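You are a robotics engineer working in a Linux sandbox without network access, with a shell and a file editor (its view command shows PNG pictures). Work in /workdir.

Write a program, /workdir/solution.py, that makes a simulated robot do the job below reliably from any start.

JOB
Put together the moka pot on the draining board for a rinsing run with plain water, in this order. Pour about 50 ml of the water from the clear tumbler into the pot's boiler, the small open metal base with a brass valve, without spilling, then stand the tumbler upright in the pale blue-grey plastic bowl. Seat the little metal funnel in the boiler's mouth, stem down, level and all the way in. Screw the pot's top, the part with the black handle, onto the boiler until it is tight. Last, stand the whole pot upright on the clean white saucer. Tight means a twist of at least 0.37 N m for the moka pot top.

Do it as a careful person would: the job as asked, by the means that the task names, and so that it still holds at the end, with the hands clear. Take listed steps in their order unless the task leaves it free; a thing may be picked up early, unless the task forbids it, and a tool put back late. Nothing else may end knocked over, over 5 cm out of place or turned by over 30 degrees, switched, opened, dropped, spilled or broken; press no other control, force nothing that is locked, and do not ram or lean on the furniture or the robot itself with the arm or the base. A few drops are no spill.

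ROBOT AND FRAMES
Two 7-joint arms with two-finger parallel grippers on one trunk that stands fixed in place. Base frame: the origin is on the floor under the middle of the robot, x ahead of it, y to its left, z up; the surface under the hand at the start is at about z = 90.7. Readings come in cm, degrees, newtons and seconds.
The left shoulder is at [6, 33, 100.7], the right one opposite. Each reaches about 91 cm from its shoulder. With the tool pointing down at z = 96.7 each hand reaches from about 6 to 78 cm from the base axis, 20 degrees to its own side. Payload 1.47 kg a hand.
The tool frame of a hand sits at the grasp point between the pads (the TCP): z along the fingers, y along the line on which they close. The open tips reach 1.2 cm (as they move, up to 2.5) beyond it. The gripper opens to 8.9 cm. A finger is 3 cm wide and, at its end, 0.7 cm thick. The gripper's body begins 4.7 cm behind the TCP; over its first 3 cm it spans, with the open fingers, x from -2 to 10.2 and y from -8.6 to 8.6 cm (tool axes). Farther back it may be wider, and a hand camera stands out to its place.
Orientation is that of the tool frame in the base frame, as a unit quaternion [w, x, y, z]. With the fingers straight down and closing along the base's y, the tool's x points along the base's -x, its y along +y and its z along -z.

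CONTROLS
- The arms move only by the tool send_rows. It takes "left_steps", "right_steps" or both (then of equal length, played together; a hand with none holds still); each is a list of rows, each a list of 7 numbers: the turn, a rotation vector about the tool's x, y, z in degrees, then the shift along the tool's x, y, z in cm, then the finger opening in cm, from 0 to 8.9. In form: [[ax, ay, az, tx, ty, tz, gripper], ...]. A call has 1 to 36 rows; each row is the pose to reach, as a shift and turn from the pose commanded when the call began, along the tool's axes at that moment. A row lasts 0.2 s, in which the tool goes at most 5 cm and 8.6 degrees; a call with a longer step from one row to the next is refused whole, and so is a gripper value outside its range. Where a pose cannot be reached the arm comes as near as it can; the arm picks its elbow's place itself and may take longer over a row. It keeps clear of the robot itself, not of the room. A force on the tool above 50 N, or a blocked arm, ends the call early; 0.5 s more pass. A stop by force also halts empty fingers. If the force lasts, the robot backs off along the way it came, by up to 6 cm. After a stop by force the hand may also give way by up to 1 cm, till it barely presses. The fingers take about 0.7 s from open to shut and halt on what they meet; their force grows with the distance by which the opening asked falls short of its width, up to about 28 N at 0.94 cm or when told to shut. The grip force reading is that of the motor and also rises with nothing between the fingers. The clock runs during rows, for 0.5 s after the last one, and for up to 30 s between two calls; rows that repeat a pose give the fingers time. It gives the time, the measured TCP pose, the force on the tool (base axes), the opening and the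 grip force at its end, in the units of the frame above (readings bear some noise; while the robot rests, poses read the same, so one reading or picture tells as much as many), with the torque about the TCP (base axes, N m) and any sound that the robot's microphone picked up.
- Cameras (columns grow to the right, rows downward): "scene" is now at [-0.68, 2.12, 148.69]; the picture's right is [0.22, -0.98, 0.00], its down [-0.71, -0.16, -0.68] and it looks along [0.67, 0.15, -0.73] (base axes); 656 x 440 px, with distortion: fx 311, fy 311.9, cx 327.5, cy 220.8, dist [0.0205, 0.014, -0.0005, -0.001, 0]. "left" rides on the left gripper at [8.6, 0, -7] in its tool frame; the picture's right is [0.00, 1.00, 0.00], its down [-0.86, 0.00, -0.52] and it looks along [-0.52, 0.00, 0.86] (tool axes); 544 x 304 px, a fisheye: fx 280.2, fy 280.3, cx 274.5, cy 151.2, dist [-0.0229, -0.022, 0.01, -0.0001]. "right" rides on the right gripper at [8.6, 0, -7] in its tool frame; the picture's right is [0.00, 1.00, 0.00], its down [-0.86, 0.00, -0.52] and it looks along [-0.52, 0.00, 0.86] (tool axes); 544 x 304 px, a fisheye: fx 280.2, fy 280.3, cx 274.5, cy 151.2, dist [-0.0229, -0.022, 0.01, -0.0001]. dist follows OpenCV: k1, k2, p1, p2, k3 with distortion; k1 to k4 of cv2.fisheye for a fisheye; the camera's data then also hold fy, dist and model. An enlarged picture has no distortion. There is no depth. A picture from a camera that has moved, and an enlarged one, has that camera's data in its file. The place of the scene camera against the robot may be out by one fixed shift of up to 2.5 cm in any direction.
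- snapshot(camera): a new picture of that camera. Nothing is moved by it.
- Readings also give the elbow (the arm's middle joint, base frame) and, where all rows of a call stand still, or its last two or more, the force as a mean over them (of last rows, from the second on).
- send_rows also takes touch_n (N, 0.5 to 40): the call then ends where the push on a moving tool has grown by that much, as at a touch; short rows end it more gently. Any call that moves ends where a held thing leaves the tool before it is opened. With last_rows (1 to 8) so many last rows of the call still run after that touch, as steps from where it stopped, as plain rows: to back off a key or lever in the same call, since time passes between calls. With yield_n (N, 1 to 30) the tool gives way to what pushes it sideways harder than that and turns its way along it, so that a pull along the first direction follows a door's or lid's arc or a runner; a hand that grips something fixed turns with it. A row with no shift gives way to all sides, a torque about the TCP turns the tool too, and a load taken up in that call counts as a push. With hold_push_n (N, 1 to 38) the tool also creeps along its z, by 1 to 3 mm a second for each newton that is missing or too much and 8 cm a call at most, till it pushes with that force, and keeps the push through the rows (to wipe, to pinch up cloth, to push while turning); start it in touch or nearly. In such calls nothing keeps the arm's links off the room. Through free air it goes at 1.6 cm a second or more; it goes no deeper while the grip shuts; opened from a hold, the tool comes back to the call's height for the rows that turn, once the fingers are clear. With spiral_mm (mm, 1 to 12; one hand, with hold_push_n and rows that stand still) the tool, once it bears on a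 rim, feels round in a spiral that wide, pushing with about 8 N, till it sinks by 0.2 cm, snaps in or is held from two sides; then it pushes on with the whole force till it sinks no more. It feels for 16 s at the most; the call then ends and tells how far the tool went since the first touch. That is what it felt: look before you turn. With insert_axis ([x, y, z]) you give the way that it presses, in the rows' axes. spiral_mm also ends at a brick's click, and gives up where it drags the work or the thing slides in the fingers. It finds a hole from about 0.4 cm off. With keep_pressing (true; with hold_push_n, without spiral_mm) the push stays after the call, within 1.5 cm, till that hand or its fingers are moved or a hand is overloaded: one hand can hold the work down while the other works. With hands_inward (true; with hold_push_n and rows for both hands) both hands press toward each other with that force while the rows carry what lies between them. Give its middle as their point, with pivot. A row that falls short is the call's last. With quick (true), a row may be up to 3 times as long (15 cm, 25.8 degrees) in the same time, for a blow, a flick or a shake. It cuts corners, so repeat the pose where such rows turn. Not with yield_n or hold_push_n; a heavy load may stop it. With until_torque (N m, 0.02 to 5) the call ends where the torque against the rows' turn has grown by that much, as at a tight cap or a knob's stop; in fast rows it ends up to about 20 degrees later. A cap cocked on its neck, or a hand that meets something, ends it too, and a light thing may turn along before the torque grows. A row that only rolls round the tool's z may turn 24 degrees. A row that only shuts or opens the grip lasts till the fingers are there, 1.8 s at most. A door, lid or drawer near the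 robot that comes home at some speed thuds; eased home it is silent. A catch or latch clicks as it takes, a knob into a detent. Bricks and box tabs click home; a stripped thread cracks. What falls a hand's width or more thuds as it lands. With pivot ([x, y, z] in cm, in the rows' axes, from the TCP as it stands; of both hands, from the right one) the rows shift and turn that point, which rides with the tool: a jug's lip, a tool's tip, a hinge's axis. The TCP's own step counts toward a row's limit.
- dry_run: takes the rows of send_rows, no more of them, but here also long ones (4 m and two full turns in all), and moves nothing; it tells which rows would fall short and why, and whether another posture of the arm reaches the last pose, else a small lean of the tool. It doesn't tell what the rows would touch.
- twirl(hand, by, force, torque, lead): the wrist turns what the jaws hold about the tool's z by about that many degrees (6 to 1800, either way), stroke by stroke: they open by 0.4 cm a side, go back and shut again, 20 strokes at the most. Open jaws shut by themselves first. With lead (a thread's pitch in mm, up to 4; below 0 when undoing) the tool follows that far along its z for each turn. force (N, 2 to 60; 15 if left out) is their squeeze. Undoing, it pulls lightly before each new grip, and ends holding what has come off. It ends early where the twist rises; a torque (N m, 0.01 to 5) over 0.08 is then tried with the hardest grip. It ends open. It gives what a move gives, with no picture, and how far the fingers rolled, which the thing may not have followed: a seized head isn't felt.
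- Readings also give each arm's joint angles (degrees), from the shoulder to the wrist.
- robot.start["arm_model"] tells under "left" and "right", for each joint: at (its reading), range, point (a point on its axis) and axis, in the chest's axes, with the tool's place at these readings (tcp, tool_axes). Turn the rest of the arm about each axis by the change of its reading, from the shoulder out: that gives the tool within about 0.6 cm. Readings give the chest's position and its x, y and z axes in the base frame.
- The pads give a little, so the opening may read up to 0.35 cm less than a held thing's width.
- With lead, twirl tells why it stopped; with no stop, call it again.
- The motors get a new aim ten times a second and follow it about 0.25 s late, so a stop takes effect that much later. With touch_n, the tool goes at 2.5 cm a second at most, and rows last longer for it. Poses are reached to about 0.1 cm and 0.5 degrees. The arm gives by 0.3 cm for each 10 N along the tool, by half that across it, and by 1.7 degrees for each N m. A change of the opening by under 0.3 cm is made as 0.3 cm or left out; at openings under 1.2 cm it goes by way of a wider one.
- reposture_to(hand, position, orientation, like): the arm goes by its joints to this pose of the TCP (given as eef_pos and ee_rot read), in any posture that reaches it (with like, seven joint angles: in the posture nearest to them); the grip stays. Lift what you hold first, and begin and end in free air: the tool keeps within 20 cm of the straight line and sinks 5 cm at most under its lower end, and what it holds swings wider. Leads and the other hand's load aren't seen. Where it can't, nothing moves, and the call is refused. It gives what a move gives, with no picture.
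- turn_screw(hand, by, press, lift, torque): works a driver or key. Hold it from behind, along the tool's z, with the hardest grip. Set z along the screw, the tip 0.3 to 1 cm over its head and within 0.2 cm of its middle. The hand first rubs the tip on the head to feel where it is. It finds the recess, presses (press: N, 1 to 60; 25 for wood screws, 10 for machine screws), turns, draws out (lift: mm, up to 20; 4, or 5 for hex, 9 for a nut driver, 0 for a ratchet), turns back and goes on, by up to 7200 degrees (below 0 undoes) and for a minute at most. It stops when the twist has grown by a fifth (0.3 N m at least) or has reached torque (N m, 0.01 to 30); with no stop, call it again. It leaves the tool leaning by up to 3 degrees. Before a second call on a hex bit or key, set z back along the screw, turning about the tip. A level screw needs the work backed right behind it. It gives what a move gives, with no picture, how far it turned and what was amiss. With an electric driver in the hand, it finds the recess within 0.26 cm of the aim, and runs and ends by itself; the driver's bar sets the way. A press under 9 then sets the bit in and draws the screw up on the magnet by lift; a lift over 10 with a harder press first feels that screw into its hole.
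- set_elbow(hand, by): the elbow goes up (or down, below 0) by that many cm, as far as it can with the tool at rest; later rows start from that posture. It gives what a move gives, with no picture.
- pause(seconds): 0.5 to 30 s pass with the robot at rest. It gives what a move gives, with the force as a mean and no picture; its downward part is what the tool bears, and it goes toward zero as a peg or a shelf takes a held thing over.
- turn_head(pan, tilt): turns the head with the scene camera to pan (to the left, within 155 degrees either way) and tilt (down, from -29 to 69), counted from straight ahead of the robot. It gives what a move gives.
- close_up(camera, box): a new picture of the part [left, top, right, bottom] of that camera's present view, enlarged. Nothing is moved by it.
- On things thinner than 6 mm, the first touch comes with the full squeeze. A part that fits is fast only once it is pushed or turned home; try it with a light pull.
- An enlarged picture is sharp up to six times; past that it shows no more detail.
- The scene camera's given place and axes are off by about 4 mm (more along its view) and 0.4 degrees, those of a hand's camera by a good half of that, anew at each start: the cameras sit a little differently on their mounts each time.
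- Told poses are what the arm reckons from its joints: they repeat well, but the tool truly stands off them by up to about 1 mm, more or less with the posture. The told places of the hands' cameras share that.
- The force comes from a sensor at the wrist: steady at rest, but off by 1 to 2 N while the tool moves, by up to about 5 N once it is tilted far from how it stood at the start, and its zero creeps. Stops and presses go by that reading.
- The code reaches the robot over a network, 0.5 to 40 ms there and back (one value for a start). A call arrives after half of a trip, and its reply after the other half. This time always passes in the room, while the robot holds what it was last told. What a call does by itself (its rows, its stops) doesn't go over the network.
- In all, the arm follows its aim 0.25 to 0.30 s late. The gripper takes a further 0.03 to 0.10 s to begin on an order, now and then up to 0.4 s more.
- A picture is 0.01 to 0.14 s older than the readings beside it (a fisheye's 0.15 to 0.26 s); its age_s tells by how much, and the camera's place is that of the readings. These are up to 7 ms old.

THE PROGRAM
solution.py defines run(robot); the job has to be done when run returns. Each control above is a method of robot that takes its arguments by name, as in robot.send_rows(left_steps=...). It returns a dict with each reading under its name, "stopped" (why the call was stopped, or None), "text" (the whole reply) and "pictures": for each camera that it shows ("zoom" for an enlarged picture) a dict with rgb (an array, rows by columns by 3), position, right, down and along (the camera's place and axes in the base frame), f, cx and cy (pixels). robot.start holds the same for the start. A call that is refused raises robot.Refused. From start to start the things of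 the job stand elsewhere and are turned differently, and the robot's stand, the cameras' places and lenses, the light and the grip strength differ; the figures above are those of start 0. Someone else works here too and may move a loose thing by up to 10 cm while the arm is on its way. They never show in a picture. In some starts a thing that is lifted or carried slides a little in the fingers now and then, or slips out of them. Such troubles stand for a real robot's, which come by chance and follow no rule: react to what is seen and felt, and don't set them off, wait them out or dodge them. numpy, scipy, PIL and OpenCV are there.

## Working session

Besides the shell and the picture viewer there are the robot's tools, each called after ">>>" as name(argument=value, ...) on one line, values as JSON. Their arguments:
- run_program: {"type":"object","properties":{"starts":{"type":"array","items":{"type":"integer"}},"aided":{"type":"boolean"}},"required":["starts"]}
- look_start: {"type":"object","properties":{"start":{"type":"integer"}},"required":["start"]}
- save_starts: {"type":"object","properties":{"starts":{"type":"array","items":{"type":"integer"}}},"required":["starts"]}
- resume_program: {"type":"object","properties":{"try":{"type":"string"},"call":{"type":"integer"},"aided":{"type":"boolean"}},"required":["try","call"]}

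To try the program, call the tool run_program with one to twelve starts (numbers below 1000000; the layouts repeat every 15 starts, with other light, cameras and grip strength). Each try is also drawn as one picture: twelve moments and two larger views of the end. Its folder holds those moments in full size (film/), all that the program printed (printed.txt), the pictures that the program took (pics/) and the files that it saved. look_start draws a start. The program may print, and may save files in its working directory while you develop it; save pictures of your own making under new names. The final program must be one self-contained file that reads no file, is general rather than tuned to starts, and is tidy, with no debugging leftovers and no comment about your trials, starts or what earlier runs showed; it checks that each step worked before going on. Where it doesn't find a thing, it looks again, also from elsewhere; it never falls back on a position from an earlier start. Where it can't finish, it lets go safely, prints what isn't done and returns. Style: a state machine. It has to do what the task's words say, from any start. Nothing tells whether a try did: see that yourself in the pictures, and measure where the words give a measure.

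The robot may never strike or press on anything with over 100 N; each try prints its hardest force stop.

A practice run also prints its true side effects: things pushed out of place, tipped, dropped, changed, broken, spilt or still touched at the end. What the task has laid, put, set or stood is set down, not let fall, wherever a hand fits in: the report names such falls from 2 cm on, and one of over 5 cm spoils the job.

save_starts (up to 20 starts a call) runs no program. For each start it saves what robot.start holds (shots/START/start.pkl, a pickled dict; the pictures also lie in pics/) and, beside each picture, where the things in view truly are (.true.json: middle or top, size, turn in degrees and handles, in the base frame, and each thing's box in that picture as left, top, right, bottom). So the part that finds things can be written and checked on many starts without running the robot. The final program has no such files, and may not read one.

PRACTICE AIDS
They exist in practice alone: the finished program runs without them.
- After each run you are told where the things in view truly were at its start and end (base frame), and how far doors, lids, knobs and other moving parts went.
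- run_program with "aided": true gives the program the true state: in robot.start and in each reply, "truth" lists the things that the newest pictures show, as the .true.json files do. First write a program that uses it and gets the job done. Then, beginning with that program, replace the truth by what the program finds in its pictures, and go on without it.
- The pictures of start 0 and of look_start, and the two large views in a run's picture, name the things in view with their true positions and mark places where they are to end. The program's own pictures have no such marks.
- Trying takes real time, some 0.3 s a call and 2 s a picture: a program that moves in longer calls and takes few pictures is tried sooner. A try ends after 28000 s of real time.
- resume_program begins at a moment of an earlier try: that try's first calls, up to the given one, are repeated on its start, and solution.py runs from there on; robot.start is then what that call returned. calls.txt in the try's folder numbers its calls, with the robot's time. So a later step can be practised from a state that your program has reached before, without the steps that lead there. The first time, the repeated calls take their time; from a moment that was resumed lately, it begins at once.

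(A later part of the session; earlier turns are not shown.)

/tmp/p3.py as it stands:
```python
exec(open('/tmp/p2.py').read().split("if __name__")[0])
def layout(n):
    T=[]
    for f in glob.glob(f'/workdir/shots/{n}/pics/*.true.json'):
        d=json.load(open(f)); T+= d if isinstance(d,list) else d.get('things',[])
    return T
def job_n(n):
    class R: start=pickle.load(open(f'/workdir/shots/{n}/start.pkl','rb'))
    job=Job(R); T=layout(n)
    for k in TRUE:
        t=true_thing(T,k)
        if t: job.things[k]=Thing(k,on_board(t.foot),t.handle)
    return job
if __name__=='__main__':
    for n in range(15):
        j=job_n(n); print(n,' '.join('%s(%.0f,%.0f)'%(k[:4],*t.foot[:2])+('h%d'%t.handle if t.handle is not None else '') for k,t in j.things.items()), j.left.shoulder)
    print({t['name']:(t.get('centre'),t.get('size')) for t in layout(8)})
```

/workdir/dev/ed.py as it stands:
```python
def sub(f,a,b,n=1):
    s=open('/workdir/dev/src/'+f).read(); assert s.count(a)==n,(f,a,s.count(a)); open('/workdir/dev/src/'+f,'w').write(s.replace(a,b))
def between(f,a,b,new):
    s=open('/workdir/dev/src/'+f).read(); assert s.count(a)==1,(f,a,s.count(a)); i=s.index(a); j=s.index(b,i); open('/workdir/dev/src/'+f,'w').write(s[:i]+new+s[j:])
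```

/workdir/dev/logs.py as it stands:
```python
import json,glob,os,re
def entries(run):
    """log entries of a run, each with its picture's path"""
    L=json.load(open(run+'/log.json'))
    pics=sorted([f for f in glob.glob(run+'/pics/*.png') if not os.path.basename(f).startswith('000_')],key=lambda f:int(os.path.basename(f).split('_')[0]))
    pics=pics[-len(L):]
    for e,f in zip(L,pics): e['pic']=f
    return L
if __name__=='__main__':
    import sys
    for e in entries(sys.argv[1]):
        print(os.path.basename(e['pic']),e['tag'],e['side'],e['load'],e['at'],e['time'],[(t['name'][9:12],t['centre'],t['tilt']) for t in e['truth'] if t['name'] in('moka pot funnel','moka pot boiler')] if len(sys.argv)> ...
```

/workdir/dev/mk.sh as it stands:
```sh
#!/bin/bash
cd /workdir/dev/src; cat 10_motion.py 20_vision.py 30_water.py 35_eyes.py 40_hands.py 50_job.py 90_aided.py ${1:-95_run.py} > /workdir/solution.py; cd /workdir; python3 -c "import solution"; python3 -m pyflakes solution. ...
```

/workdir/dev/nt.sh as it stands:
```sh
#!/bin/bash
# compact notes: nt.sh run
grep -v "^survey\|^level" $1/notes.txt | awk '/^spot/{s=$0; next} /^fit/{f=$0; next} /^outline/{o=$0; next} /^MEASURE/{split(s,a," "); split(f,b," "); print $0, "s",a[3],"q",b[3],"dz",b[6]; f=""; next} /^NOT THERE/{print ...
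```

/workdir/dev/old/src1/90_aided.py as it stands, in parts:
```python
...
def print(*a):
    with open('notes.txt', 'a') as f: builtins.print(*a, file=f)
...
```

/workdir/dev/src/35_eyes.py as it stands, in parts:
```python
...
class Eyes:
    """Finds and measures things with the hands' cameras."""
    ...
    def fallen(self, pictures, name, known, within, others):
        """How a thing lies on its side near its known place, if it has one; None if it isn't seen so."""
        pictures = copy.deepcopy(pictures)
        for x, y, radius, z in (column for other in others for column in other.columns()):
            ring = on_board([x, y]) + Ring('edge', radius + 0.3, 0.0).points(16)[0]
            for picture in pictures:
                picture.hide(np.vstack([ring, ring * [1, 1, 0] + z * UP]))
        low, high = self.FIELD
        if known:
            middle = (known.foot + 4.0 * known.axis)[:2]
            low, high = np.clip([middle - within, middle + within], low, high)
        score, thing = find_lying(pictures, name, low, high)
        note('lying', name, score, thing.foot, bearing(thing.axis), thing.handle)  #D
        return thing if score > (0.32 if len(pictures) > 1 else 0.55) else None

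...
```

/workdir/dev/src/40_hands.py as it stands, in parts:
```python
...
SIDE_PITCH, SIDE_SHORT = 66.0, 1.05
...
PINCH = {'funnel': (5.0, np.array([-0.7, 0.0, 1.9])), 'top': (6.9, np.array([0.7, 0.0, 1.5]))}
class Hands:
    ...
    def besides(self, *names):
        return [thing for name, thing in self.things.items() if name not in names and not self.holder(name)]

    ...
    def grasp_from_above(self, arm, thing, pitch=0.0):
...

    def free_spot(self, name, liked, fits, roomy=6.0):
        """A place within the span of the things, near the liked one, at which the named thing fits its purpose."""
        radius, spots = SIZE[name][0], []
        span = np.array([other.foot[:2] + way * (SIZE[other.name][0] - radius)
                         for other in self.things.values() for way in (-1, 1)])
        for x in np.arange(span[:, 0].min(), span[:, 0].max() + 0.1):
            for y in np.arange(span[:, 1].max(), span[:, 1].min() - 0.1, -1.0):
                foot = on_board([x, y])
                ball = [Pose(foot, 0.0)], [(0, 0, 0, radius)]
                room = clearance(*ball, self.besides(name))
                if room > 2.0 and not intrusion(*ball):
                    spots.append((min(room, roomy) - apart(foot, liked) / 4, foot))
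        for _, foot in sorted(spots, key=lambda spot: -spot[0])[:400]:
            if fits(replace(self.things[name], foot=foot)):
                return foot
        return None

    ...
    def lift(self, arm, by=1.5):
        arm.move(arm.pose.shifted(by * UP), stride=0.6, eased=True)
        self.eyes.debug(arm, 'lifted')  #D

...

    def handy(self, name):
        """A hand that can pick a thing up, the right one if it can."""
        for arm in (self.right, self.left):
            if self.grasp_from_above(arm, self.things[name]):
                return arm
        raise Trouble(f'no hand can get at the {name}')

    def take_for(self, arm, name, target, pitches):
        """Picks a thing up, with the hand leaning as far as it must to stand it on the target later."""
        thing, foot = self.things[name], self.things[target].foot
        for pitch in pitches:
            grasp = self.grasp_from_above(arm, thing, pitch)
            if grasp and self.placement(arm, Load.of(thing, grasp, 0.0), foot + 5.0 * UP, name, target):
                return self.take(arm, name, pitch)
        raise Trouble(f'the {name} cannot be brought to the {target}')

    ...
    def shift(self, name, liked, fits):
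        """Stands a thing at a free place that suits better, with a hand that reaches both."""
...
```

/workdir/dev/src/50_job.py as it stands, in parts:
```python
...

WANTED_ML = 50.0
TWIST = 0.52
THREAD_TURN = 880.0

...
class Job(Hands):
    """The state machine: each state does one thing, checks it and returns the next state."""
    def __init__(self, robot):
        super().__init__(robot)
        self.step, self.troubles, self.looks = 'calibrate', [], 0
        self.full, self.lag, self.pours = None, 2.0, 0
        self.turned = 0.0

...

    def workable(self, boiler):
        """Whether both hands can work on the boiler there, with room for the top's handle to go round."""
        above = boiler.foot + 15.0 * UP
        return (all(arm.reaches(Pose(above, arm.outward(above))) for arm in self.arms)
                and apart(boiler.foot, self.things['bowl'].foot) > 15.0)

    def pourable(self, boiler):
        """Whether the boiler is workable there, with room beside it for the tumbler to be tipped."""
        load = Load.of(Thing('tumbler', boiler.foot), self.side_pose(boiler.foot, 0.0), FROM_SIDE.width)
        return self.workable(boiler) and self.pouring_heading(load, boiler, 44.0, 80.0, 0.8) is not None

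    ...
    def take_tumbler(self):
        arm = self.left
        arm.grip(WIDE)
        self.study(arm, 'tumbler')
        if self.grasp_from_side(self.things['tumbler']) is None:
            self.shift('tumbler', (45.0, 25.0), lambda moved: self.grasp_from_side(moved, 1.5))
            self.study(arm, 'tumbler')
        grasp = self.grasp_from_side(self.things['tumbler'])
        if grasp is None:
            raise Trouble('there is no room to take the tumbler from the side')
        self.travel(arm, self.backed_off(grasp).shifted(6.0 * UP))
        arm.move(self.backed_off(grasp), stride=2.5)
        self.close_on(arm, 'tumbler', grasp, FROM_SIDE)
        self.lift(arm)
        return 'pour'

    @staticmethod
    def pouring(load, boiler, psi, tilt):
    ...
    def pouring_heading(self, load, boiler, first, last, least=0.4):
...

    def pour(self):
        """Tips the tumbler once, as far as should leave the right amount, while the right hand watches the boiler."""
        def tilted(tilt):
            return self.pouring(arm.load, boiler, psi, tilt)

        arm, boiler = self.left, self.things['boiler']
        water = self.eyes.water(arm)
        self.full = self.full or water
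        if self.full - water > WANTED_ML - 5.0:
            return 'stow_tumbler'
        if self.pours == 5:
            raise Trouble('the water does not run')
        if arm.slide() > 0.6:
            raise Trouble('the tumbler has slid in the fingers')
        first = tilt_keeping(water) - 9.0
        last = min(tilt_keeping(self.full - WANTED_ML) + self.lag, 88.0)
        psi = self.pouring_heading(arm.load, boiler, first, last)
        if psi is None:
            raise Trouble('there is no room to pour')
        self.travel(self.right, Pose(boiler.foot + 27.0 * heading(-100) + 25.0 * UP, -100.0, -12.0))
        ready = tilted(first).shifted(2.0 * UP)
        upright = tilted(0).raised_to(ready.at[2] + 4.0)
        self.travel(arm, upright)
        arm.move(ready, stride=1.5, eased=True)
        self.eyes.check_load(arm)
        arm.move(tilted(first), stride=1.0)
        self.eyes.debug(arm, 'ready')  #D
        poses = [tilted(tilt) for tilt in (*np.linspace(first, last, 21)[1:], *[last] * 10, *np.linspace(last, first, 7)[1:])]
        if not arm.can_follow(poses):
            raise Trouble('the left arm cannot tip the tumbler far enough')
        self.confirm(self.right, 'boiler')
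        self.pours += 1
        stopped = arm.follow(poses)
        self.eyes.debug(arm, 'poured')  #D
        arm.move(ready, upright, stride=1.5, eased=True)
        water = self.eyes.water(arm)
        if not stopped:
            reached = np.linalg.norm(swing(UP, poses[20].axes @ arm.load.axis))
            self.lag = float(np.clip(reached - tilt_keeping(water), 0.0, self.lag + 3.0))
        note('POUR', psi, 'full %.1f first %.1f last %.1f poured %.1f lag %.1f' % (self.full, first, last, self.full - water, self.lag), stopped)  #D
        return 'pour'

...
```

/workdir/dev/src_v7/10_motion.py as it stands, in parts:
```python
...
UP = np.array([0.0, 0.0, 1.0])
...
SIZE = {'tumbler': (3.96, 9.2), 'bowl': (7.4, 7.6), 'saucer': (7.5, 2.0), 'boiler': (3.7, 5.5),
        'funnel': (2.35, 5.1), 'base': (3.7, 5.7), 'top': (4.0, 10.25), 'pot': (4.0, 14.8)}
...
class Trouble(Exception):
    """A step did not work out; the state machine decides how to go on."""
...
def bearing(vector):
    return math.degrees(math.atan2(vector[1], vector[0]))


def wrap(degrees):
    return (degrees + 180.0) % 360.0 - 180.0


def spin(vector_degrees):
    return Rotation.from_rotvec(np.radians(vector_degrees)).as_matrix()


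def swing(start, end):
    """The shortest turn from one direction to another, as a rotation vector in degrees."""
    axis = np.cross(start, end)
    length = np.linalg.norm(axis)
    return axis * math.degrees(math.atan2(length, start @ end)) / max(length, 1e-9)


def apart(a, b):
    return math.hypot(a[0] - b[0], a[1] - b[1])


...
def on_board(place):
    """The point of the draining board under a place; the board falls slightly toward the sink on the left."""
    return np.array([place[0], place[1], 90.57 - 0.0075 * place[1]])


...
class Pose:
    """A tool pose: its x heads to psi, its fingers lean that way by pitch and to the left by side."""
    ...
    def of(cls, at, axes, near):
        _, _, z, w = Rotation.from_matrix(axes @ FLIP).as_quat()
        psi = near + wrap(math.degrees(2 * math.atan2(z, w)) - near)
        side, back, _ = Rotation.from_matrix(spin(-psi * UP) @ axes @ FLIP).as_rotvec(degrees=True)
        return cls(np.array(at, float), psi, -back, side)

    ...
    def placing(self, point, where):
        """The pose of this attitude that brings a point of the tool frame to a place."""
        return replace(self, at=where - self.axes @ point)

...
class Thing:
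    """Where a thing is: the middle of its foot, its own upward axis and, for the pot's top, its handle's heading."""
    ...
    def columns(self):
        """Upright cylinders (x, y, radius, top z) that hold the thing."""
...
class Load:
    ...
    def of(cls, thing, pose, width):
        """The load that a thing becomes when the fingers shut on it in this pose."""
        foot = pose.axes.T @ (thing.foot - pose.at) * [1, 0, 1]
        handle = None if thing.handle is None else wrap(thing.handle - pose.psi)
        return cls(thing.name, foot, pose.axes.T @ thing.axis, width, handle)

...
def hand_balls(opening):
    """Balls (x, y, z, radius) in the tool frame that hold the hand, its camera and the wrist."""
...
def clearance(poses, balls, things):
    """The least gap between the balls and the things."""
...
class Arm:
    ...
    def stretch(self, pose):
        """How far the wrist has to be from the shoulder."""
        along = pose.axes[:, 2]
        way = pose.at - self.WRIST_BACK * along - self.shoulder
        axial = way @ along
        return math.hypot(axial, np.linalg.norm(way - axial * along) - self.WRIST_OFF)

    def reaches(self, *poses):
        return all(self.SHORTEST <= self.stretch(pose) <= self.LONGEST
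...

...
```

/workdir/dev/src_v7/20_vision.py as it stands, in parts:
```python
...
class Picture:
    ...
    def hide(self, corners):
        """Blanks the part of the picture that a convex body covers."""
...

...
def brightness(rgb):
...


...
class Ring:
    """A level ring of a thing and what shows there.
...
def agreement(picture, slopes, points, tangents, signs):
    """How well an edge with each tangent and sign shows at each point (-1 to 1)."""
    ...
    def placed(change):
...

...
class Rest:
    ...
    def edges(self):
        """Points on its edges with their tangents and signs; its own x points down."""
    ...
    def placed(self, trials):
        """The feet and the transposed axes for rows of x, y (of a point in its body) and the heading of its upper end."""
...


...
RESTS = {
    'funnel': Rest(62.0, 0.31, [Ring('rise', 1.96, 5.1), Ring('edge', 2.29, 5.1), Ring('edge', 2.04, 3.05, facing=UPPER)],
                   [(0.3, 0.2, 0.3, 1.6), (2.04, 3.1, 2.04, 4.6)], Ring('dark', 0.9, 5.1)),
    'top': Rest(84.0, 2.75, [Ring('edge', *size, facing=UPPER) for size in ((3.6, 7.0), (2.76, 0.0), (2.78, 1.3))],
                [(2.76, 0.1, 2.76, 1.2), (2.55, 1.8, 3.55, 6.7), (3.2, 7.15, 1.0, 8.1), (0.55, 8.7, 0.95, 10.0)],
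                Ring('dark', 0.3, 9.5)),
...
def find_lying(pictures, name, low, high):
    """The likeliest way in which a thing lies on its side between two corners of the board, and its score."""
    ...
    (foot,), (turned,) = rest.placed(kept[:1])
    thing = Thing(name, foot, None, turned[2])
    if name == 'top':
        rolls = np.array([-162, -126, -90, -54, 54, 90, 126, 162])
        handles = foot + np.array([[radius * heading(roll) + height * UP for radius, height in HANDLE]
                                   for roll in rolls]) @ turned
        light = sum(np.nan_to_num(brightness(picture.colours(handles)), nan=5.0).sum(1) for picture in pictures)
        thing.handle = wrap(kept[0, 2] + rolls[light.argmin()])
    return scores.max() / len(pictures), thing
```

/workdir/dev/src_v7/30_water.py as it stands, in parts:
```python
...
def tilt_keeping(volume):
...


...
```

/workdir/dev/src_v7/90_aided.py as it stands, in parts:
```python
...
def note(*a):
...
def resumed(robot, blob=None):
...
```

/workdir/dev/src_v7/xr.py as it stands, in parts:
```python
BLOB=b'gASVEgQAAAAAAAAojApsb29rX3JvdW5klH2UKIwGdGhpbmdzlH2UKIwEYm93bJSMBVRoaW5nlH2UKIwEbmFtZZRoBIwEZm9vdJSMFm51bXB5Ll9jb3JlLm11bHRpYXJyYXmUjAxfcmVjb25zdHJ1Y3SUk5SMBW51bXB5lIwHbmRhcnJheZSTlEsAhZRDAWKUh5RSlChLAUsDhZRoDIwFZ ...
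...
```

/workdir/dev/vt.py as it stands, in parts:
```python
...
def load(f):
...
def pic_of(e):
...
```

View /tmp/o.png

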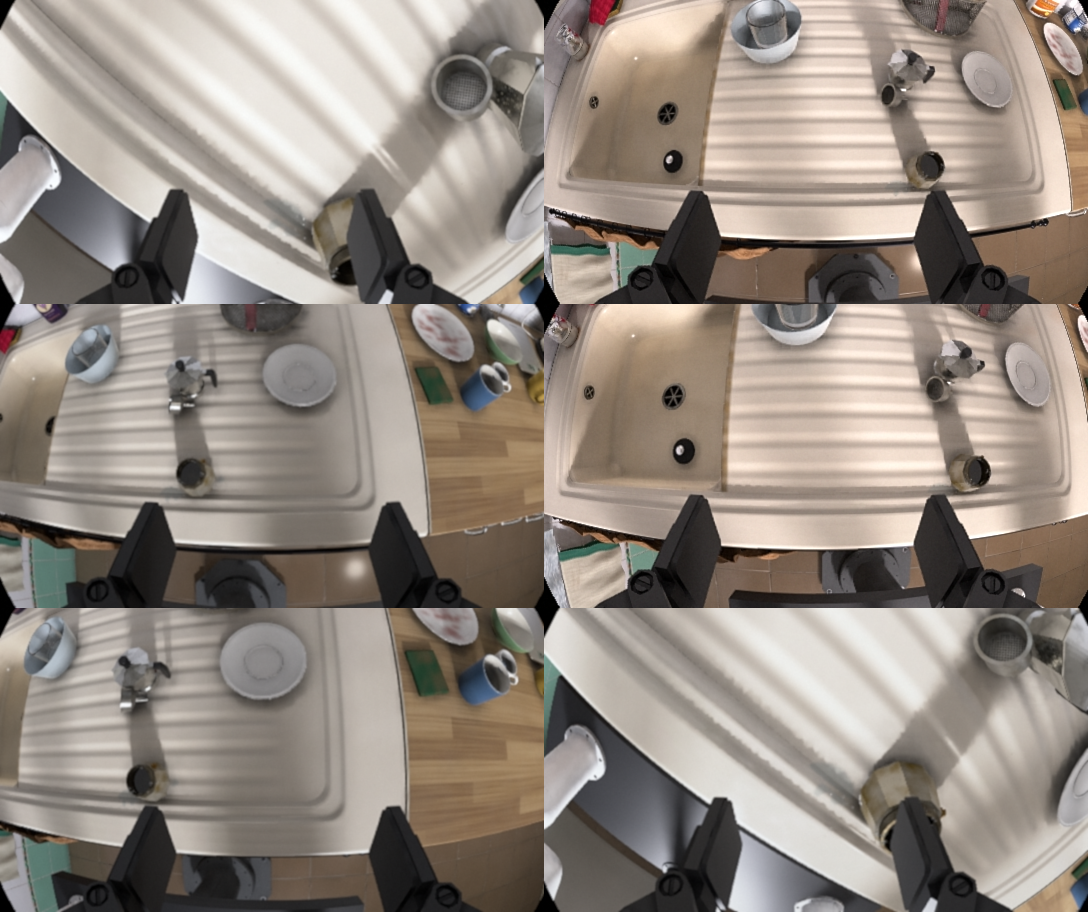

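```bash
cd /workdir/dev; cat /tmp/f3.py; grep -h "^lying" /workdir/runs/037_start{79,86}/notes.txt; bash nt.sh /workdir/runs/037_start86 140 | sed -n '/== take_funnel/,/== seat_funnel/p'
```

```text
exec(open('/workdir/dev/vt.py').read())
ims=[]
for run,idx,near in (('032_start18',(36,38),(46.5,-3)),('032_start42',(36,38),(60.7,-3.4))):
    E=entries('/workdir/runs/'+run)
    for i in idx:
        p,z=pic_of(E[i]),pic_of(E[i+1]); n=np.array(near)
        s,t=find_lying([p],'funnel',n-4,n+4); s2,t2=find_lying([z],'funnel',n-4,n+4)
        print(run,i,'%.2f'%s,t.foot,t.foot+5*t.axis,'%.1f'%bearing(t.axis),'| %.2f'%s2,t2.foot,t2.foot+5*t2.axis,'%.1f'%bearing(t2.axis))
        img=np.ascontiguousarray(np.array(Image.open(E[i+1]['pic']).convert('RGB')))
        pts=next(RESTS['funnel'].edges()); ax=spin(bearing(t.axis)*UP)@spin([0,62,0])
        for u,v in z.pixels(t.foot+pts@ax.T): cv2.circle(img,(int(round(u)),int(round(v))),2,(0,255,0),-1)
        ims.append(cv2.resize(img,(450,450)))
Image.fromarray(np.vstack([np.hstack(ims[i:i+2]) for i in range(0,4,2)])).save('/tmp/o.png')
lying funnel 0.65 [48.58 -27.70 91.09] 113.84 None
lying funnel 0.82 [48.71 -27.88 91.09] 114.24 None
lying funnel 0.79 [48.59 -27.89 91.09] 114.57 None
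lying funnel 0.68 [47.25 -11.43 90.97] 93.57 None
lying funnel 0.79 [47.48 -11.40 90.97] 95.02 None
lying funnel 0.80 [47.72 -11.43 90.97] 100.11 None
== take_funnel 214.60 call 164
MEASURE funnel right [-0.07 0.07 -0.01]  s 0.97 q 0.97 dz -0.01]
TROUBLE the fingers met 0.0 cm, not the funnel
== recover 236.70 call 186
== take_funnel 240.40 call 189
   MOVED funnel [41.93 0.27 90.57] [47.40 -9.30 89.67] hand right [39.31 -2.11 103.18] t 244.80
   MOVED funnel [41.93 0.27 90.57] [47.40 -9.30 89.67] hand right [39.31 -2.11 103.18] t 244.80
MEASURE funnel right [-0.49 3.52 0.94]  s 0.72 q 0.35 dz 0.26]
   MOVED funnel [46.91 -5.78 90.61] [47.40 -9.30 89.67] hand right [44.02 -7.68 103.30] t 248.20
   MOVED funnel [46.91 -5.78 90.61] [47.40 -9.30 89.67] hand right [44.02 -7.68 103.30] t 248.20
MEASURE funnel right None FAILED s 0.53 q  dz 
TROUBLE the funnel is not where it was
== recover 248.20 call 202
== look_round 257.00 call 208
lying funnel 0.68 [47.25 -11.43 90.97] 93.57 None
lying funnel 0.79 [47.48 -11.40 90.97] 95.02 None
MEASURE funnel right [0.08 -2.10 1.29]  s 0.53 q  dz 
== take_funnel 290.20 call 235
lying funnel 0.80 [47.72 -11.43 90.97] 100.11 None
MEASURE funnel right [0.32 -2.13 1.29]  s 0.53 q  dz 
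HAND lifted funnel [-0.27 -0.13 -0.05] tilt 63 exp 62 w 4.81 t 308.00 call 249
held funnel q [0.77 0.76] low [-0.14 0.07 -0.15] turn [1.29 0.49 -2.46]
HAND hover funnel [-0.05 0.11 -0.14] tilt 0 exp 0 w 4.81 t 320.70 call 258
lower funnel -0.01
MEASURE funnel right [-0.04 0.05 -0.02]  s 0.98 q 1.00 dz -0.02]
HAND lifted funnel [0.02 0.06 0.01] tilt 1 exp 0 w 4.81 t 343.30 call 275
== seat_funnel 343.30 call 275
```

```bash
cd /workdir/dev; cat > /tmp/f4.py <<'E'
exec(open('/workdir/dev/vt.py').read())
def cases():
    out=[]
    for run in sorted(glob.glob('/workdir/runs/0[234]*')):
        if not os.path.exists(run+'/states.pkl') or not os.path.exists(run+'/log.json'): continue
        S=pickle.load(open(run+'/states.pkl','rb')); E=entries(run)
        for n,b in sorted(S.items()):
            state,d,err,arms=pickle.loads(b)
            if state!='look_round' or 'funnel' not in d['things']: continue
            G=[e for e in E if e['n']>n and e['tag']=='survey']
            W=[]
            for side in ('left','right'):
                g=[e for e in G if e['side']==side and e['kind']=='snapshot' and e['n']<n+40 and e['at'][2]>118][:2]
                if len(g)==2: W.append(g)
            if len(W)<2: continue
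            T=[t for g in W for e in g for t in e['truth'] or [] if t['name']=='moka pot funnel']
            if not T or not 50<T[0]['tilt']<100: continue
            things={k:Thing(**{a:b for a,b in v[1].items()}) for k,v in d['things'].items()}
            out.append((run[-11:],n,W,T[0],things))
    return out
def pics_of(W):
    P=[]
    for g in W:
        g=sorted(g,key=lambda e:e['opening']); b,w=pic_of(g[0]),pic_of(g[1]); w.rgb=np.where(np.isnan(w.rgb),b.rgb,w.rgb); P.append(w)
    return P
if __name__=='__main__':
    for run,n,W,T,things in cases():
        P=pics_of(W); c=np.array(T['centre'][:2]); t0=time.time()
        others=[t for k,t in things.items() if k!='funnel']
        seen=Eyes(None).fallen(P,'funnel',things['funnel'],16.,others)
        s,t=find_lying(P,'funnel',c-2.5,c+2.5)
        print(run,n,c,T['tilt'],'found',seen and '%.1f'%apart(seen.foot+2.5*seen.axis,c),'true unmasked %.2f off %.1f'%(s,apart(t.foot+2.5*t.axis,c)),'%.1fs'%(time.time()-t0))
E
python3 /tmp/f4.py
```

```text
030_start70 36 [ 39.3 -26.2] 62 found 0.2 true unmasked 0.56 off 0.1 2.5s
030_start70 75 [ 39.3 -26.2] 62 found 0.4 true unmasked 0.51 off 0.2 2.5s
030_start70 118 [ 39.3 -26.2] 62 found 0.7 true unmasked 0.57 off 0.2 2.8s
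030_start70 160 [ 39.3 -26.2] 62 found 0.1 true unmasked 0.54 off 0.1 2.5s
030_start70 196 [ 39.3 -26.2] 62 found 0.8 true unmasked 0.54 off 0.3 2.5s
034_start42 0 [60.7 -3.4] 62 found 0.4 true unmasked 0.38 off 0.4 3.0s
034_start42 42 [60.8 -3.3] 61 found 0.5 true unmasked 0.44 off 0.5 2.6s
034_start42 72 [60.8 -3.3] 61 found None true unmasked 0.43 off 0.3 2.2s
034_start42 102 [60.8 -3.3] 61 found None true unmasked 0.39 off 0.3 2.1s
034_start42 126 [60.8 -3.3] 61 found 0.5 true unmasked 0.44 off 0.5 2.6s
035_start42 0 [60.7 -3.4] 62 found 0.4 true unmasked 0.39 off 0.4 2.7s
036_start18 69 [ 51.3 -15.7] 63 found 0.3 true unmasked 0.66 off 0.3 2.5s
036_start18 107 [ 51.3 -15.7] 63 found 0.2 true unmasked 0.63 off 0.2 2.8s
036_start18 145 [ 51.3 -15.7] 63 found 0.2 true unmasked 0.65 off 0.3 3.0s
036_start18 188 [ 51.3 -15.7] 63 found 0.4 true unmasked 0.65 off 0.3 2.9s
036_start18 231 [ 51.3 -15.7] 63 found 0.1 true unmasked 0.63 off 0.2 2.8s
036_start18 268 [ 51.3 -15.7] 63 found 0.3 true unmasked 0.62 off 0.3 2.6s
036_start18 307 [ 51.3 -15.7] 63 found 0.2 true unmasked 0.65 off 0.3 2.9s
036_start20 62 [ 46.6 -11.6] 62 found 0.1 true unmasked 0.73 off 0.1 2.7s
036_start20 103 [ 46.6 -11.6] 62 found 0.2 true unmasked 0.74 off 0.2 2.8s
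036_start27 77 [46.  17.7] 62 found 0.2 true unmasked 0.73 off 0.2 3.0s
037_start79 186 [ 47.9 -25.8] 62 found 0.2 true unmasked 0.61 off 0.2 2.3s
037_start84 217 [61.8  1.5] 63 found 30.0 true unmasked 0.41 off 0.1 2.9s
037_start84 264 [61.8  1.5] 63 found None true unmasked 0.35 off 0.2 2.9s
037_start84 308 [61.8  1.5] 63 found 32.2 true unmasked 0.46 off 3.7 2.7s
037_start84 357 [61.8  1.5] 63 found 34.2 true unmasked 0.41 off 0.1 3.0s
037_start84 403 [61.8  1.5] 63 found None true unmasked 0.34 off 0.6 2.8s
037_start84 446 [61.8  1.5] 63 found 25.6 true unmasked 0.39 off 0.3 2.8s
037_start86 208 [47.4 -9.3] 63 found 0.3 true unmasked 0.68 off 0.3 3.1s
```

```bash
cd /workdir/dev; cat > /tmp/f5.py <<'E'
exec(open('/tmp/f4.py').read().split("if __name__")[0])
def find2(pictures,name,low,high,ridge):
    rest, random = RESTS[name], np.random.default_rng(0)
    points, tangents, signs = rest.edges()
    around = Ring('dark', 0.5 * SIZE[name][1] + 2.0, 0.0).points(10)[0][:, ::-1] + 0.6 * SIZE[name][1] * UP
    patch, weights = np.vstack([rest.dark.points(5)[0], around]), np.repeat([0.06, -0.05], [5, 10])
    lights = [brightness(picture.rgb) for picture in pictures]
    darks = [np.nan_to_num(np.clip((np.nanmedian(light) - light - 0.3) / 0.5, 0, 1)) for light in lights]
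    def rate(trials, blur):
        scores = np.zeros(len(trials))
        for picture, dark in zip(pictures, darks):
            slopes = picture.slopes(max(1.0, blur * picture.focal[0] / (picture.eye - on_board(low))[2]))
            for part in np.array_split(np.arange(len(trials)), math.ceil(len(trials) / 10000)):
                feet, turned = rest.placed(trials[part])
                pixels = picture.pixels(feet[:, None] + patch @ turned).astype(np.float32)
                scores[part] += cv2.remap(dark, pixels, None, cv2.INTER_LINEAR) @ weights
                scores[part] += 0.7 * agreement(picture, slopes, feet[:, None] + points @ turned, tangents @ turned, signs).mean(1)
        return scores/len(pictures)
    trials = random.uniform([*low, -180], [*high, 180], (int(6000 + 50 * np.prod(high - low)), 3))
    for blur in (0.33, 0.22, 0.13, 0.07, 0.04):
        scores=rate(trials,blur); o=np.argsort(-scores)[:3000]; trials,scores=trials[o],scores[o]
        if ridge: scores=scores-ridge*np.clip(np.minimum(rate(trials+[0,5,0],blur),rate(trials-[0,5,0],blur)),0,1)
        kept = trials[np.argsort(-scores)[:400]]
        trials = np.repeat(kept, 12, axis=0) + blur * random.normal(size=(4800, 3)) * [0.7, 0.7, 15.0]
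    (foot,), (turned,) = rest.placed(kept[:1])
    return scores.max(), Thing(name, foot, None, turned[2])
def masked(P,others,off,hs):
    P=copy.deepcopy(P)
    for x, y, radius, z in (column for other in others for column in other.columns()):
        ring = on_board([x, y]) + Ring('edge', max(radius + off,.8), 0.0).points(16)[0]
        for p in P: p.hide(np.vstack([ring, ring * [1, 1, 0] + z * UP]))
    return P
if __name__=='__main__':
  C=cases(); C=[c for i,c in enumerate(C) if c[0][-2:] in('84','42') or i%3==0]
  for run,n,W,T,things in C:
    P=pics_of(W); c=np.array(T['centre'][:2]); others=[t for k,t in things.items() if k!='funnel']; k=things['funnel']; m=(k.foot+4*k.axis)[:2]
    low,high=np.clip([m-21,m+21],*Eyes.FIELD); out=[]
    for off,ridge in ((-1.,0),(-1.,1.),(-2.,1.)):
        s,t=find2(masked(P,others,off,1),'funnel',low,high,ridge); out.append('%.2f/%4.1f'%(s,apart(t.foot+2.5*t.axis,c)))
    print(run,n,*out,flush=True)
E
timeout 570 python3 /tmp/f5.py
```

```text
030_start70 36 0.56/ 0.1 0.56/ 0.1 0.56/ 0.1
030_start70 160 0.54/ 0.1 0.54/ 0.1 0.54/ 0.1
034_start42 0 0.38/ 0.4 0.38/ 0.4 0.38/ 0.4
034_start42 42 0.44/ 0.5 0.44/ 0.5 0.44/ 0.5
034_start42 72 0.41/ 0.5 0.42/ 0.4 0.42/ 0.4
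034_start42 102 0.38/ 0.2 0.39/ 0.3 0.38/ 0.3
034_start42 126 0.44/ 0.5 0.44/ 0.5 0.44/ 0.5
035_start42 0 0.39/ 0.4 0.39/ 0.4 0.39/ 0.4
036_start18 107 0.58/ 0.4 0.59/ 0.4 0.61/ 0.2
036_start18 231 0.58/ 0.3 0.58/ 0.3 0.60/ 0.2
036_start20 62 0.73/ 0.0 0.73/ 0.0 0.73/ 0.1
037_start79 186 0.61/ 0.2 0.60/ 0.2 0.60/ 0.2
037_start84 217 0.39/29.9 0.35/ 1.9 0.38/ 0.3
037_start84 264 0.32/38.5 0.31/39.4 0.39/11.2
037_start84 308 0.35/32.2 0.35/ 1.8 0.35/ 0.2
037_start84 357 0.38/34.2 0.32/ 1.9 0.37/ 0.1
037_start84 403 0.30/39.3 0.30/39.3 0.40/11.3
037_start84 446 0.37/25.6 0.36/ 1.8 0.36/ 0.3
```

```bash
cd /workdir/dev; cat > /tmp/e2.py <<'E'
exec(open('/workdir/dev/ed.py').read())
between('20_vision.py','''    trials = random.uniform([*low''','''    (foot,), (turned,)''','''
    def rate(trials):
        scores = np.zeros(len(trials))
        for picture, dark in zip(pictures, darks):
            slopes = picture.slopes(max(1.0, blur * picture.focal[0] / (picture.eye - on_board(low))[2]))
            for part in np.array_split(np.arange(len(trials)), math.ceil(len(trials) / 10000)):
                feet, turned = rest.placed(trials[part])
                pixels = picture.pixels(feet[:, None] + patch @ turned).astype(np.float32)
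                scores[part] += cv2.remap(dark, pixels, None, cv2.INTER_LINEAR) @ weights
                scores[part] += 0.7 * agreement(picture, slopes, feet[:, None] + points @ turned,
                                                tangents @ turned, signs).mean(1)
        return scores / len(pictures)

    trials = random.uniform([*low, -180], [*high, 180], (int(6000 + 50 * np.prod(high - low)), 3))
    for blur in (0.33, 0.22, 0.13, 0.07, 0.04):
        trials = trials[np.argsort(-rate(trials))[:2500]]
        # What fits as well on both sides is a rib or the edge of the board.
        scores = rate(trials) - np.clip(np.minimum(rate(trials + [0, 5, 0]), rate(trials - [0, 5, 0])), 0, 1)
        kept = trials[np.argsort(-scores)[:400]]
        trials = np.repeat(kept, 12, axis=0) + blur * random.normal(size=(4800, 3)) * [0.7, 0.7, 15.0]
''')
sub('20_vision.py','return scores.max() / len(pictures), thing','return scores.max(), thing')
sub('35_eyes.py',"Ring('edge', radius + 0.3, 0.0)","Ring('edge', 0.72 * radius, 0.0)")
sub('35_eyes.py','(0.32 if len(pictures) > 1 else 0.55)','(0.25 if len(pictures) > 1 else 0.5)')
sub('50_job.py','''WANTED_ML = 50.0
''','''WANTED_ML = 50.0
WATER_LAG = 2.0
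''')
sub('50_job.py','''        self.full, self.lag, self.pours = None, 2.0, 0
''','''        self.full, self.level_pitch, self.pours = None, None, 0
''')
sub('50_job.py','''        self.lift(arm)
        return 'pour'
''','''        self.lift(arm)
        self.level_pitch = SIDE_PITCH - WATER_LAG
        return 'pour'
''')
sub('50_job.py','''    def pour(self):''','''    def last_tilt(self):
        """The tilt that should leave the right amount, erring toward too little, which can be topped up.

        level_pitch is the hand's pitch at which the tumbler is upright, judged by what the last pour left in it.
        """
        upright = math.degrees(math.asin(self.left.load.axis[0]))
        lag = min(upright - self.level_pitch, WATER_LAG + 3.0 * self.pours)
        return min(tilt_keeping(self.full - WANTED_ML) + lag, 88.0)

    def pour(self):''')
sub('50_job.py','''        last = min(tilt_keeping(self.full - WANTED_ML) + self.lag, 88.0)
        psi = self.pouring_heading(arm.load, boiler, first, last)''','''        psi = self.pouring_heading(arm.load, boiler, first, self.last_tilt())''')
sub('50_job.py','''        poses = [tilted(tilt) for tilt in (*np.linspace(first, last, 21)[1:], *[last] * 10, *np.linspace(last, first, 7)[1:])]
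''','''        last = self.last_tilt()
        tilts = [*np.linspace(first, last, 21)[1:], *[last] * 10, *np.linspace(last, first, 7)[1:]]
        poses = [tilted(tilt) for tilt in tilts]
''')
between('50_job.py','''            reached = np.linalg.norm''','''        return 'pour'

    def stow''','''            self.level_pitch = poses[20].pitch + tilt_keeping(water)
        note('POUR', psi, 'full %.1f first %.1f last %.1f poured %.1f level %.1f up %.1f' % (self.full, first, last, self.full - water, self.level_pitch, math.degrees(math.asin(arm.load.axis[0]))), stopped)  #D
''')
E
python3 /tmp/e2.py; bash mk.sh; python3 /tmp/f4.py | awk '{print $1,$2,$(NF-6),$(NF-3),$NF}' | tr '\n' ';'
cat > src/x4.py <<'E'
def run(robot):
    job, state = resumed(robot, BLOB)
    Job.take_top = lambda s: None
    try: job.run(state)
    except Exception as e:
        import traceback; print(traceback.format_exc()[-600:])
E
bash rs.sh 037_start84 217 x4.py
```

```text
030_start70 36 0.1 0.56 5.4s;030_start70 75 0.2 0.51 5.1s;030_start70 118 0.3 0.57 5.4s;030_start70 160 0.1 0.54 5.3s;030_start70 196 0.3 0.54 4.9s;034_start42 0 0.4 0.38 5.2s;034_start42 42 0.5 0.44 5.3s;034_start42 72 25.3 0.43 4.9s;034_start42 102 None 0.39 4.6s;034_start42 126 0.5 0.44 5.2s;035_start42 0 0.4 0.39 5.4s;036_start18 69 0.3 0.66 4.9s;036_start18 107 0.2 0.63 4.6s;036_start18 145 0.3 0.65 4.6s;036_start18 188 0.3 0.65 5.7s;036_start18 231 0.2 0.63 5.9s;036_start18 268 0.3 0.62 5.7s;036_start18 307 0.2 0.65 5.7s;036_start20 62 0.1 0.73 5.7s;036_start20 103 0.2 0.74 5.7s;036_start27 77 0.2 0.73 5.3s;037_start79 186 0.2 0.61 5.3s;037_start84 217 1.8 0.41 5.8s;037_start84 264 0.3 0.35 5.4s;037_start84 308 1.9 0.46 5.0s;037_start84 357 0.2 0.41 5.0s;037_start84 403 0.3 0.34 5.4s;037_start84 446 2.0 0.39 5.7s;037_start86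 208 0.3 0.68 5.7s;
```

>>> resume_program(try="037_start84", call=217, aided=true)

```text
start 84: the program ran to its end; ended at 529 s after 212 calls; force stops 0; side effects: none; picture: runs/038_start84/film.png
truly, at the start (base frame, cm): tumbler middle [47.4, 27.7, 95.0], turned 103.0 degrees; moka pot boiler middle [60.9, 13.2, 93.2], turned 54.0 degrees; moka pot funnel middle [49.3, 9.6, 93.0], turned 178.0 degrees; moka boiler top [60.9, 13.2, 90.9], turned 54.0 degrees; saucer middle [68.0, -22.3, 91.7], turned -95.0 degrees; thirteenth curtain ring middle [33.2, 33.8, 83.7], slid to -0.0 (shut 0.0, open 55.2); twelfth curtain ring middle [33.2, 38.9, 83.7], slid to 0.0 (shut 0.0, open 50.9); eleventh curtain ring middle [33.2, 43.5, 83.7], slid to -0.0 (shut 0.0, open 47.1); moka pot lid middle [66.0, 0.0, 98.2], turned to -0.0 degrees (shut 0.0, open 110.0)
truly, at the end (base frame, cm): tumbler middle [77.0, 27.6, 95.4], turned 70.0 degrees; moka pot boiler middle [47.1, -2.7, 93.3], turned 52.0 degrees; suds bowl top [76.3, 27.8, 90.8], turned -12.0 degrees; moka pot funnel middle [61.8, 1.5, 92.1], turned 152.0 degrees; moka boiler top [47.1, -2.7, 91.0], turned 52.0 degrees; saucer middle [68.0, -22.3, 91.7], turned -95.0 degrees; tenth curtain ring middle [33.2, 51.7, 83.8], slid to -0.0 (shut 0.0, open 39.7); eleventh curtain ring middle [33.2, 43.5, 83.7], slid to -0.0 (shut 0.0, open 47.1); ninth curtain ring middle [33.2, 57.4, 83.8], slid to 0.0 (shut 0.0, open 34.8); twelfth curtain ring middle [33.2, 38.9, 83.7], slid to 0.0 (shut 0.0, open 50.9); eighth curtain ring middle [33.2, 63.4, 83.9], slid to -0.0 (shut 0.0, open 29.5); thirteenth curtain ring middle [33.2, 33.8, 83.7], slid to -0.0 (shut 0.0, open 55.2);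 seventh curtain ring middle [33.2, 68.6, 83.9], slid to -0.0 (shut 0.0, open 25.2)
truly, parts that move: thirteenth curtain ring slides from 0 (shut) to 552 (open) mm: -0 at the start, -0 to -0 on the way, -0 at the end; twelfth curtain ring slides from 0 (shut) to 509 (open) mm: 0 at the start, 0 to 0 on the way, 0 at the end; eleventh curtain ring slides from 0 (shut) to 471 (open) mm: -0 at the start, -0 to -0 on the way, -0 at the end; moka pot lid turns from 0 (shut) to 110 (open) degrees: -0 at the start, -0 to -0 on the way, -0 at the end; tenth curtain ring slides from 0 (shut) to 397 (open) mm: -0 at the start, -0 to -0 on the way, -0 at the end; ninth curtain ring slides from 0 (shut) to 348 (open) mm: 0 at the start, 0 to 0 on the way, 0 at the end; eighth curtain ring slides from 0 (shut) to 295 (open) mm: -0 at the start, -0 to -0 on the way, -0 at the end; seventh curtain ring slides from 0 (shut) to 252 (open) mm: -0 at the start, -0 to -0 on the way, -0 at the end
Stopped because no hand can get at the funnel. Not done: seating the funnel; screwing the top on; tightening the top; standing the pot on the saucer.
```

```bash
cd /workdir/dev; bash nt.sh /workdir/runs/038_start84 140 | head -24; cat > /tmp/g1.py <<'E'
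exec(open('/tmp/p4.py').read().split("if __name__=='__main__':\n    L=")[0])
S=pickle.load(open('/workdir/runs/038_start84/states.pkl','rb')); n=sorted(S)[1]
state,d,err,arms=pickle.loads(S[n]); job=Job(R); job.things={k:Thing(**v[1]) for k,v in d['things'].items()}
f=job.things['funnel']; print(f, bearing(f.axis), job.things['top'])
for arm in job.arms:
    outward=arm.outward(f.foot); psi=outward+wrap(bearing(f.axis)-outward); h,p=PINCH['funnel']
    g=Pose.of(f.foot,spin(swing(UP,f.axis))@Pose(f.foot,psi,62.).axes,psi).placing(p,f.foot+h*f.axis)
    print(arm.side,g,psi-outward,arm.stretch(g),clearance([g],hand_balls(7),job.besides('funnel')))
E
python3 /tmp/g1.py
```

```text
== look_round 272.70 call 0
lying funnel 0.32 [61.53 -0.67 90.89] 88.79 None
lying funnel 0.79 [61.90 -0.73 90.89] 93.87 None
MEASURE funnel right [0.10 -2.23 1.34]  s  q  dz 
== take_funnel 307.50 call 30
TROUBLE no hand can get at the funnel
== recover 307.50 call 33
== look_round 315.90 call 37
lying funnel 0.28 [61.80 -0.44 90.88] 90.16 None
lying funnel 0.76 [61.88 -0.67 90.89] 92.95 None
MEASURE funnel right [0.08 -2.17 1.34]  s  q  dz 
== take_funnel 348.10 call 63
TROUBLE no hand can get at the funnel
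== recover 348.10 call 66
== look_round 356.90 call 71
lying funnel 0.36 [61.67 4.63 90.85] -120.98 None
lying funnel 0.73 [61.97 -0.73 90.89] 93.93 None
MEASURE funnel left [0.17 -2.23 1.34]  s  q  dz 
== take_funnel 392.00 call 99
TROUBLE no hand can get at the funnel
== recover 392.00 call 102
== look_round 400.80 call 107
lying funnel 0.31 [61.66 -0.68 90.89] 88.62 None
lying funnel 0.75 [61.82 -0.72 90.89] 92.79 None
Thing(name='funnel', foot=array([61.9 , -0.73, 90.89]), handle=None, axis=array([-0.06,  0.88,  0.47])) 93.86928928798868 Thing(name='top', foot=array([65.72,  0.  , 90.57]), handle=-90.0, axis=array([0., 0., 1.]))
left Pose(at=array([61.55,  4.37, 95.13]), psi=93.86928928798865, pitch=np.float64(-1.3219971845206409e-14), side=np.float64(-2.848733215347907e-14)) 124.9828673556301 58.1217966466561 -0.9545645776926358
right Pose(at=array([61.55,  4.37, 95.13]), psi=93.86928928798868, pitch=np.float64(-1.5457915156383083e-14), side=np.float64(-4.875008662597539e-16)) 63.867997686827835 62.36313055754908 -0.9545645776926336
```

```bash
cd /workdir/dev; cat > /tmp/e3.py <<'E'
exec(open('/workdir/dev/ed.py').read())
between('40_hands.py','''    def handy(self, name):''','''    def take_for(''','''    def handy(self, name):
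        """A hand that can pick a thing up, the right one if it can; a part of the pot in the way is moved first."""
        thing = self.things[name]
        for arm in (self.right, self.left):
            if self.grasp_from_above(arm, thing):
                return arm
        other = min(self.besides(name, 'bowl', 'saucer', 'tumbler'), key=lambda other: apart(other.foot, thing.foot))
        if apart(other.foot, thing.foot) > 12.0:
            raise Trouble(f'no hand can get at the {name}')
        self.shift(other.name, other.foot, lambda moved: apart(moved.foot, thing.foot) > 13.0 and self.workable(moved))
        return self.handy(name)

''')
s=open('/workdir/dev/src/50_job.py').read()
i=s.index('    def workable('); j=s.index('    def pourable(')
sub('50_job.py',s[i:j],'')
sub('40_hands.py','''    def free_spot(''','''    def workable(self, thing):
        """Whether both hands can work on a thing there, with room for the top's handle to go round."""
        above = thing.foot + 15.0 * UP
        return (all(arm.reaches(Pose(above, arm.outward(above))) for arm in self.arms)
                and apart(thing.foot, self.things['bowl'].foot) > 15.0)

    def free_spot(''')
E
python3 /tmp/e3.py; bash rs.sh 037_start84 217 x4.py
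```

```text
(no output)
```

>>> resume_program(try="037_start84", call=217, aided=true)

```text
start 84: the program ran to its end; ended at 452 s after 141 calls; force stops 0; side effects: none; picture: runs/039_start84/film.png
truly, at the start (base frame, cm): tumbler middle [47.4, 27.7, 95.0], turned 103.0 degrees; moka pot boiler middle [60.9, 13.2, 93.2], turned 54.0 degrees; moka pot funnel middle [49.3, 9.6, 93.0], turned 178.0 degrees; moka boiler top [60.9, 13.2, 90.9], turned 54.0 degrees; saucer middle [68.0, -22.3, 91.7], turned -95.0 degrees; thirteenth curtain ring middle [33.2, 33.8, 83.7], slid to -0.0 (shut 0.0, open 55.2); twelfth curtain ring middle [33.2, 38.9, 83.7], slid to 0.0 (shut 0.0, open 50.9); eleventh curtain ring middle [33.2, 43.5, 83.7], slid to -0.0 (shut 0.0, open 47.1); moka pot lid middle [66.0, 0.0, 98.2], turned to -0.0 degrees (shut 0.0, open 110.0)
truly, at the end (base frame, cm): tumbler middle [77.0, 27.6, 95.4], turned 70.0 degrees; moka pot boiler middle [47.2, -2.8, 93.3], turned 49.0 degrees; suds bowl top [76.3, 27.8, 90.8], turned -12.0 degrees; moka pot funnel middle [47.2, -2.8, 93.7], turned 69.0 degrees; moka boiler top [47.2, -2.8, 91.0], turned 49.0 degrees; saucer middle [68.0, -22.3, 91.7], turned -95.0 degrees; moka pot lid middle [51.6, 10.1, 98.2], turned to -0.0 degrees (shut 0.0, open 110.0); moka pot top middle [51.6, 8.8, 94.0], turned -92.0 degrees; dishwasher start key middle [35.4, 8.7, 73.5], slid to -0.0 (shut 0.0, open 0.2); dishwasher programme dial middle [34.7, -18.7, 72.9], turned to 0.0 degrees (shut 0.0, open 180.0); tenth curtain ring middle [33.2, 51.7, 83.8], slid to -0.0 (shut 0.0, open 39.7); eleventh curtain ring middle [33.2, 43.5, 83.7], slid to -0.0 (shut 0.0, open 47.1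); ninth curtain ring middle [33.2, 57.4, 83.8], slid to 0.0 (shut 0.0, open 34.8); twelfth curtain ring middle [33.2, 38.9, 83.7], slid to 0.0 (shut 0.0, open 50.9); eighth curtain ring middle [33.2, 63.4, 83.9], slid to -0.0 (shut 0.0, open 29.5); thirteenth curtain ring middle [33.2, 33.8, 83.7], slid to -0.0 (shut 0.0, open 55.2)
truly, parts that move: thirteenth curtain ring slides from 0 (shut) to 552 (open) mm: -0 at the start, -0 to -0 on the way, -0 at the end; twelfth curtain ring slides from 0 (shut) to 509 (open) mm: 0 at the start, 0 to 0 on the way, 0 at the end; eleventh curtain ring slides from 0 (shut) to 471 (open) mm: -0 at the start, -0 to -0 on the way, -0 at the end; moka pot lid turns from 0 (shut) to 110 (open) degrees: -0 at the start, -0 to -0 on the way, -0 at the end; tenth curtain ring slides from 0 (shut) to 397 (open) mm: -0 at the start, -0 to -0 on the way, -0 at the end; ninth curtain ring slides from 0 (shut) to 348 (open) mm: 0 at the start, 0 to 0 on the way, 0 at the end; eighth curtain ring slides from 0 (shut) to 295 (open) mm: -0 at the start, -0 to -0 on the way, -0 at the end; seventh curtain ring slides from 0 (shut) to 252 (open) mm: -0 at the start, -0 to -0 on the way, -0 at the end
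```

```bash
cd /workdir/dev; bash nt.sh /workdir/runs/039_start84 140 | head -44
```

```text
== look_round 272.70 call 0
lying funnel 0.35 [62.22 -0.65 90.88] 91.21 None
lying funnel 0.74 [61.90 -0.73 90.89] 92.88 None
MEASURE funnel right [0.10 -2.23 1.34]  s  q  dz 
== take_funnel 304.90 call 27
SHIFT top left 12.00 [65.86 -0.14 90.57] [51.66 10.12 90.49]
MEASURE top left [0.07 0.03 0.01] 0.27  s 0.77 q 0.91 dz -0.08]
HAND lifted top [-0.11 -0.03 -0.05] tilt 0 exp 0 w 6.95 t 329.20 call 48
held top q [0.39 0.26] low [-0.10 0.09 -0.20] turn [0.49 0.05 -0.10]
HAND hover top [-0.04 0.04 -0.26] tilt 0 exp 0 w 6.95 t 337.00 call 55
lower top -0.19
lying funnel 0.79 [62.02 -0.68 90.89] 96.26 None
MEASURE funnel right [0.22 -2.18 1.34]  s 0.77 q  dz 
HAND lifted funnel [-0.17 -0.02 -0.05] tilt 63 exp 62 w 4.75 t 365.10 call 73
held funnel q [0.80 0.79] low [-0.05 -0.02 -0.14] turn [0.12 0.49 -0.23]
HAND hover funnel [-0.08 -0.06 -0.16] tilt 1 exp 0 w 4.75 t 378.60 call 83
lower funnel -0.03
MEASURE funnel right [0.01 -0.07 -0.00]  s 0.98 q 0.95 dz 0.01]
HAND lifted funnel [-0.03 0.00 0.01] tilt 0 exp 0 w 4.79 t 402.90 call 104
== seat_funnel 402.90 call 104
MEASURE boiler right [-0.04 0.03 0.02]  s 0.81 q 0.86 dz -0.11]
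held funnel q [0.58 0.59] low [0.01 -0.05 -0.00] turn [-0.19 -0.38 -0.00]
HAND hover funnel [-0.02 0.01 0.01] tilt 0 exp 0 w 4.79 t 415.50 call 118
  poke [-0.07 -0.03 1.74] 4.79
  poke [0.15 -0.04 1.01] 4.79
  poke [0.15 -0.04 1.01] 4.79
funnel down [0.15 -0.04 1.01]
== press_funnel 430.10 call 123
MEASURE base right [-0.01 0.03 0.02]  s 0.69 q 0.98 dz 0.07]
flange -0.04
== take_top 451.40 call 140
```

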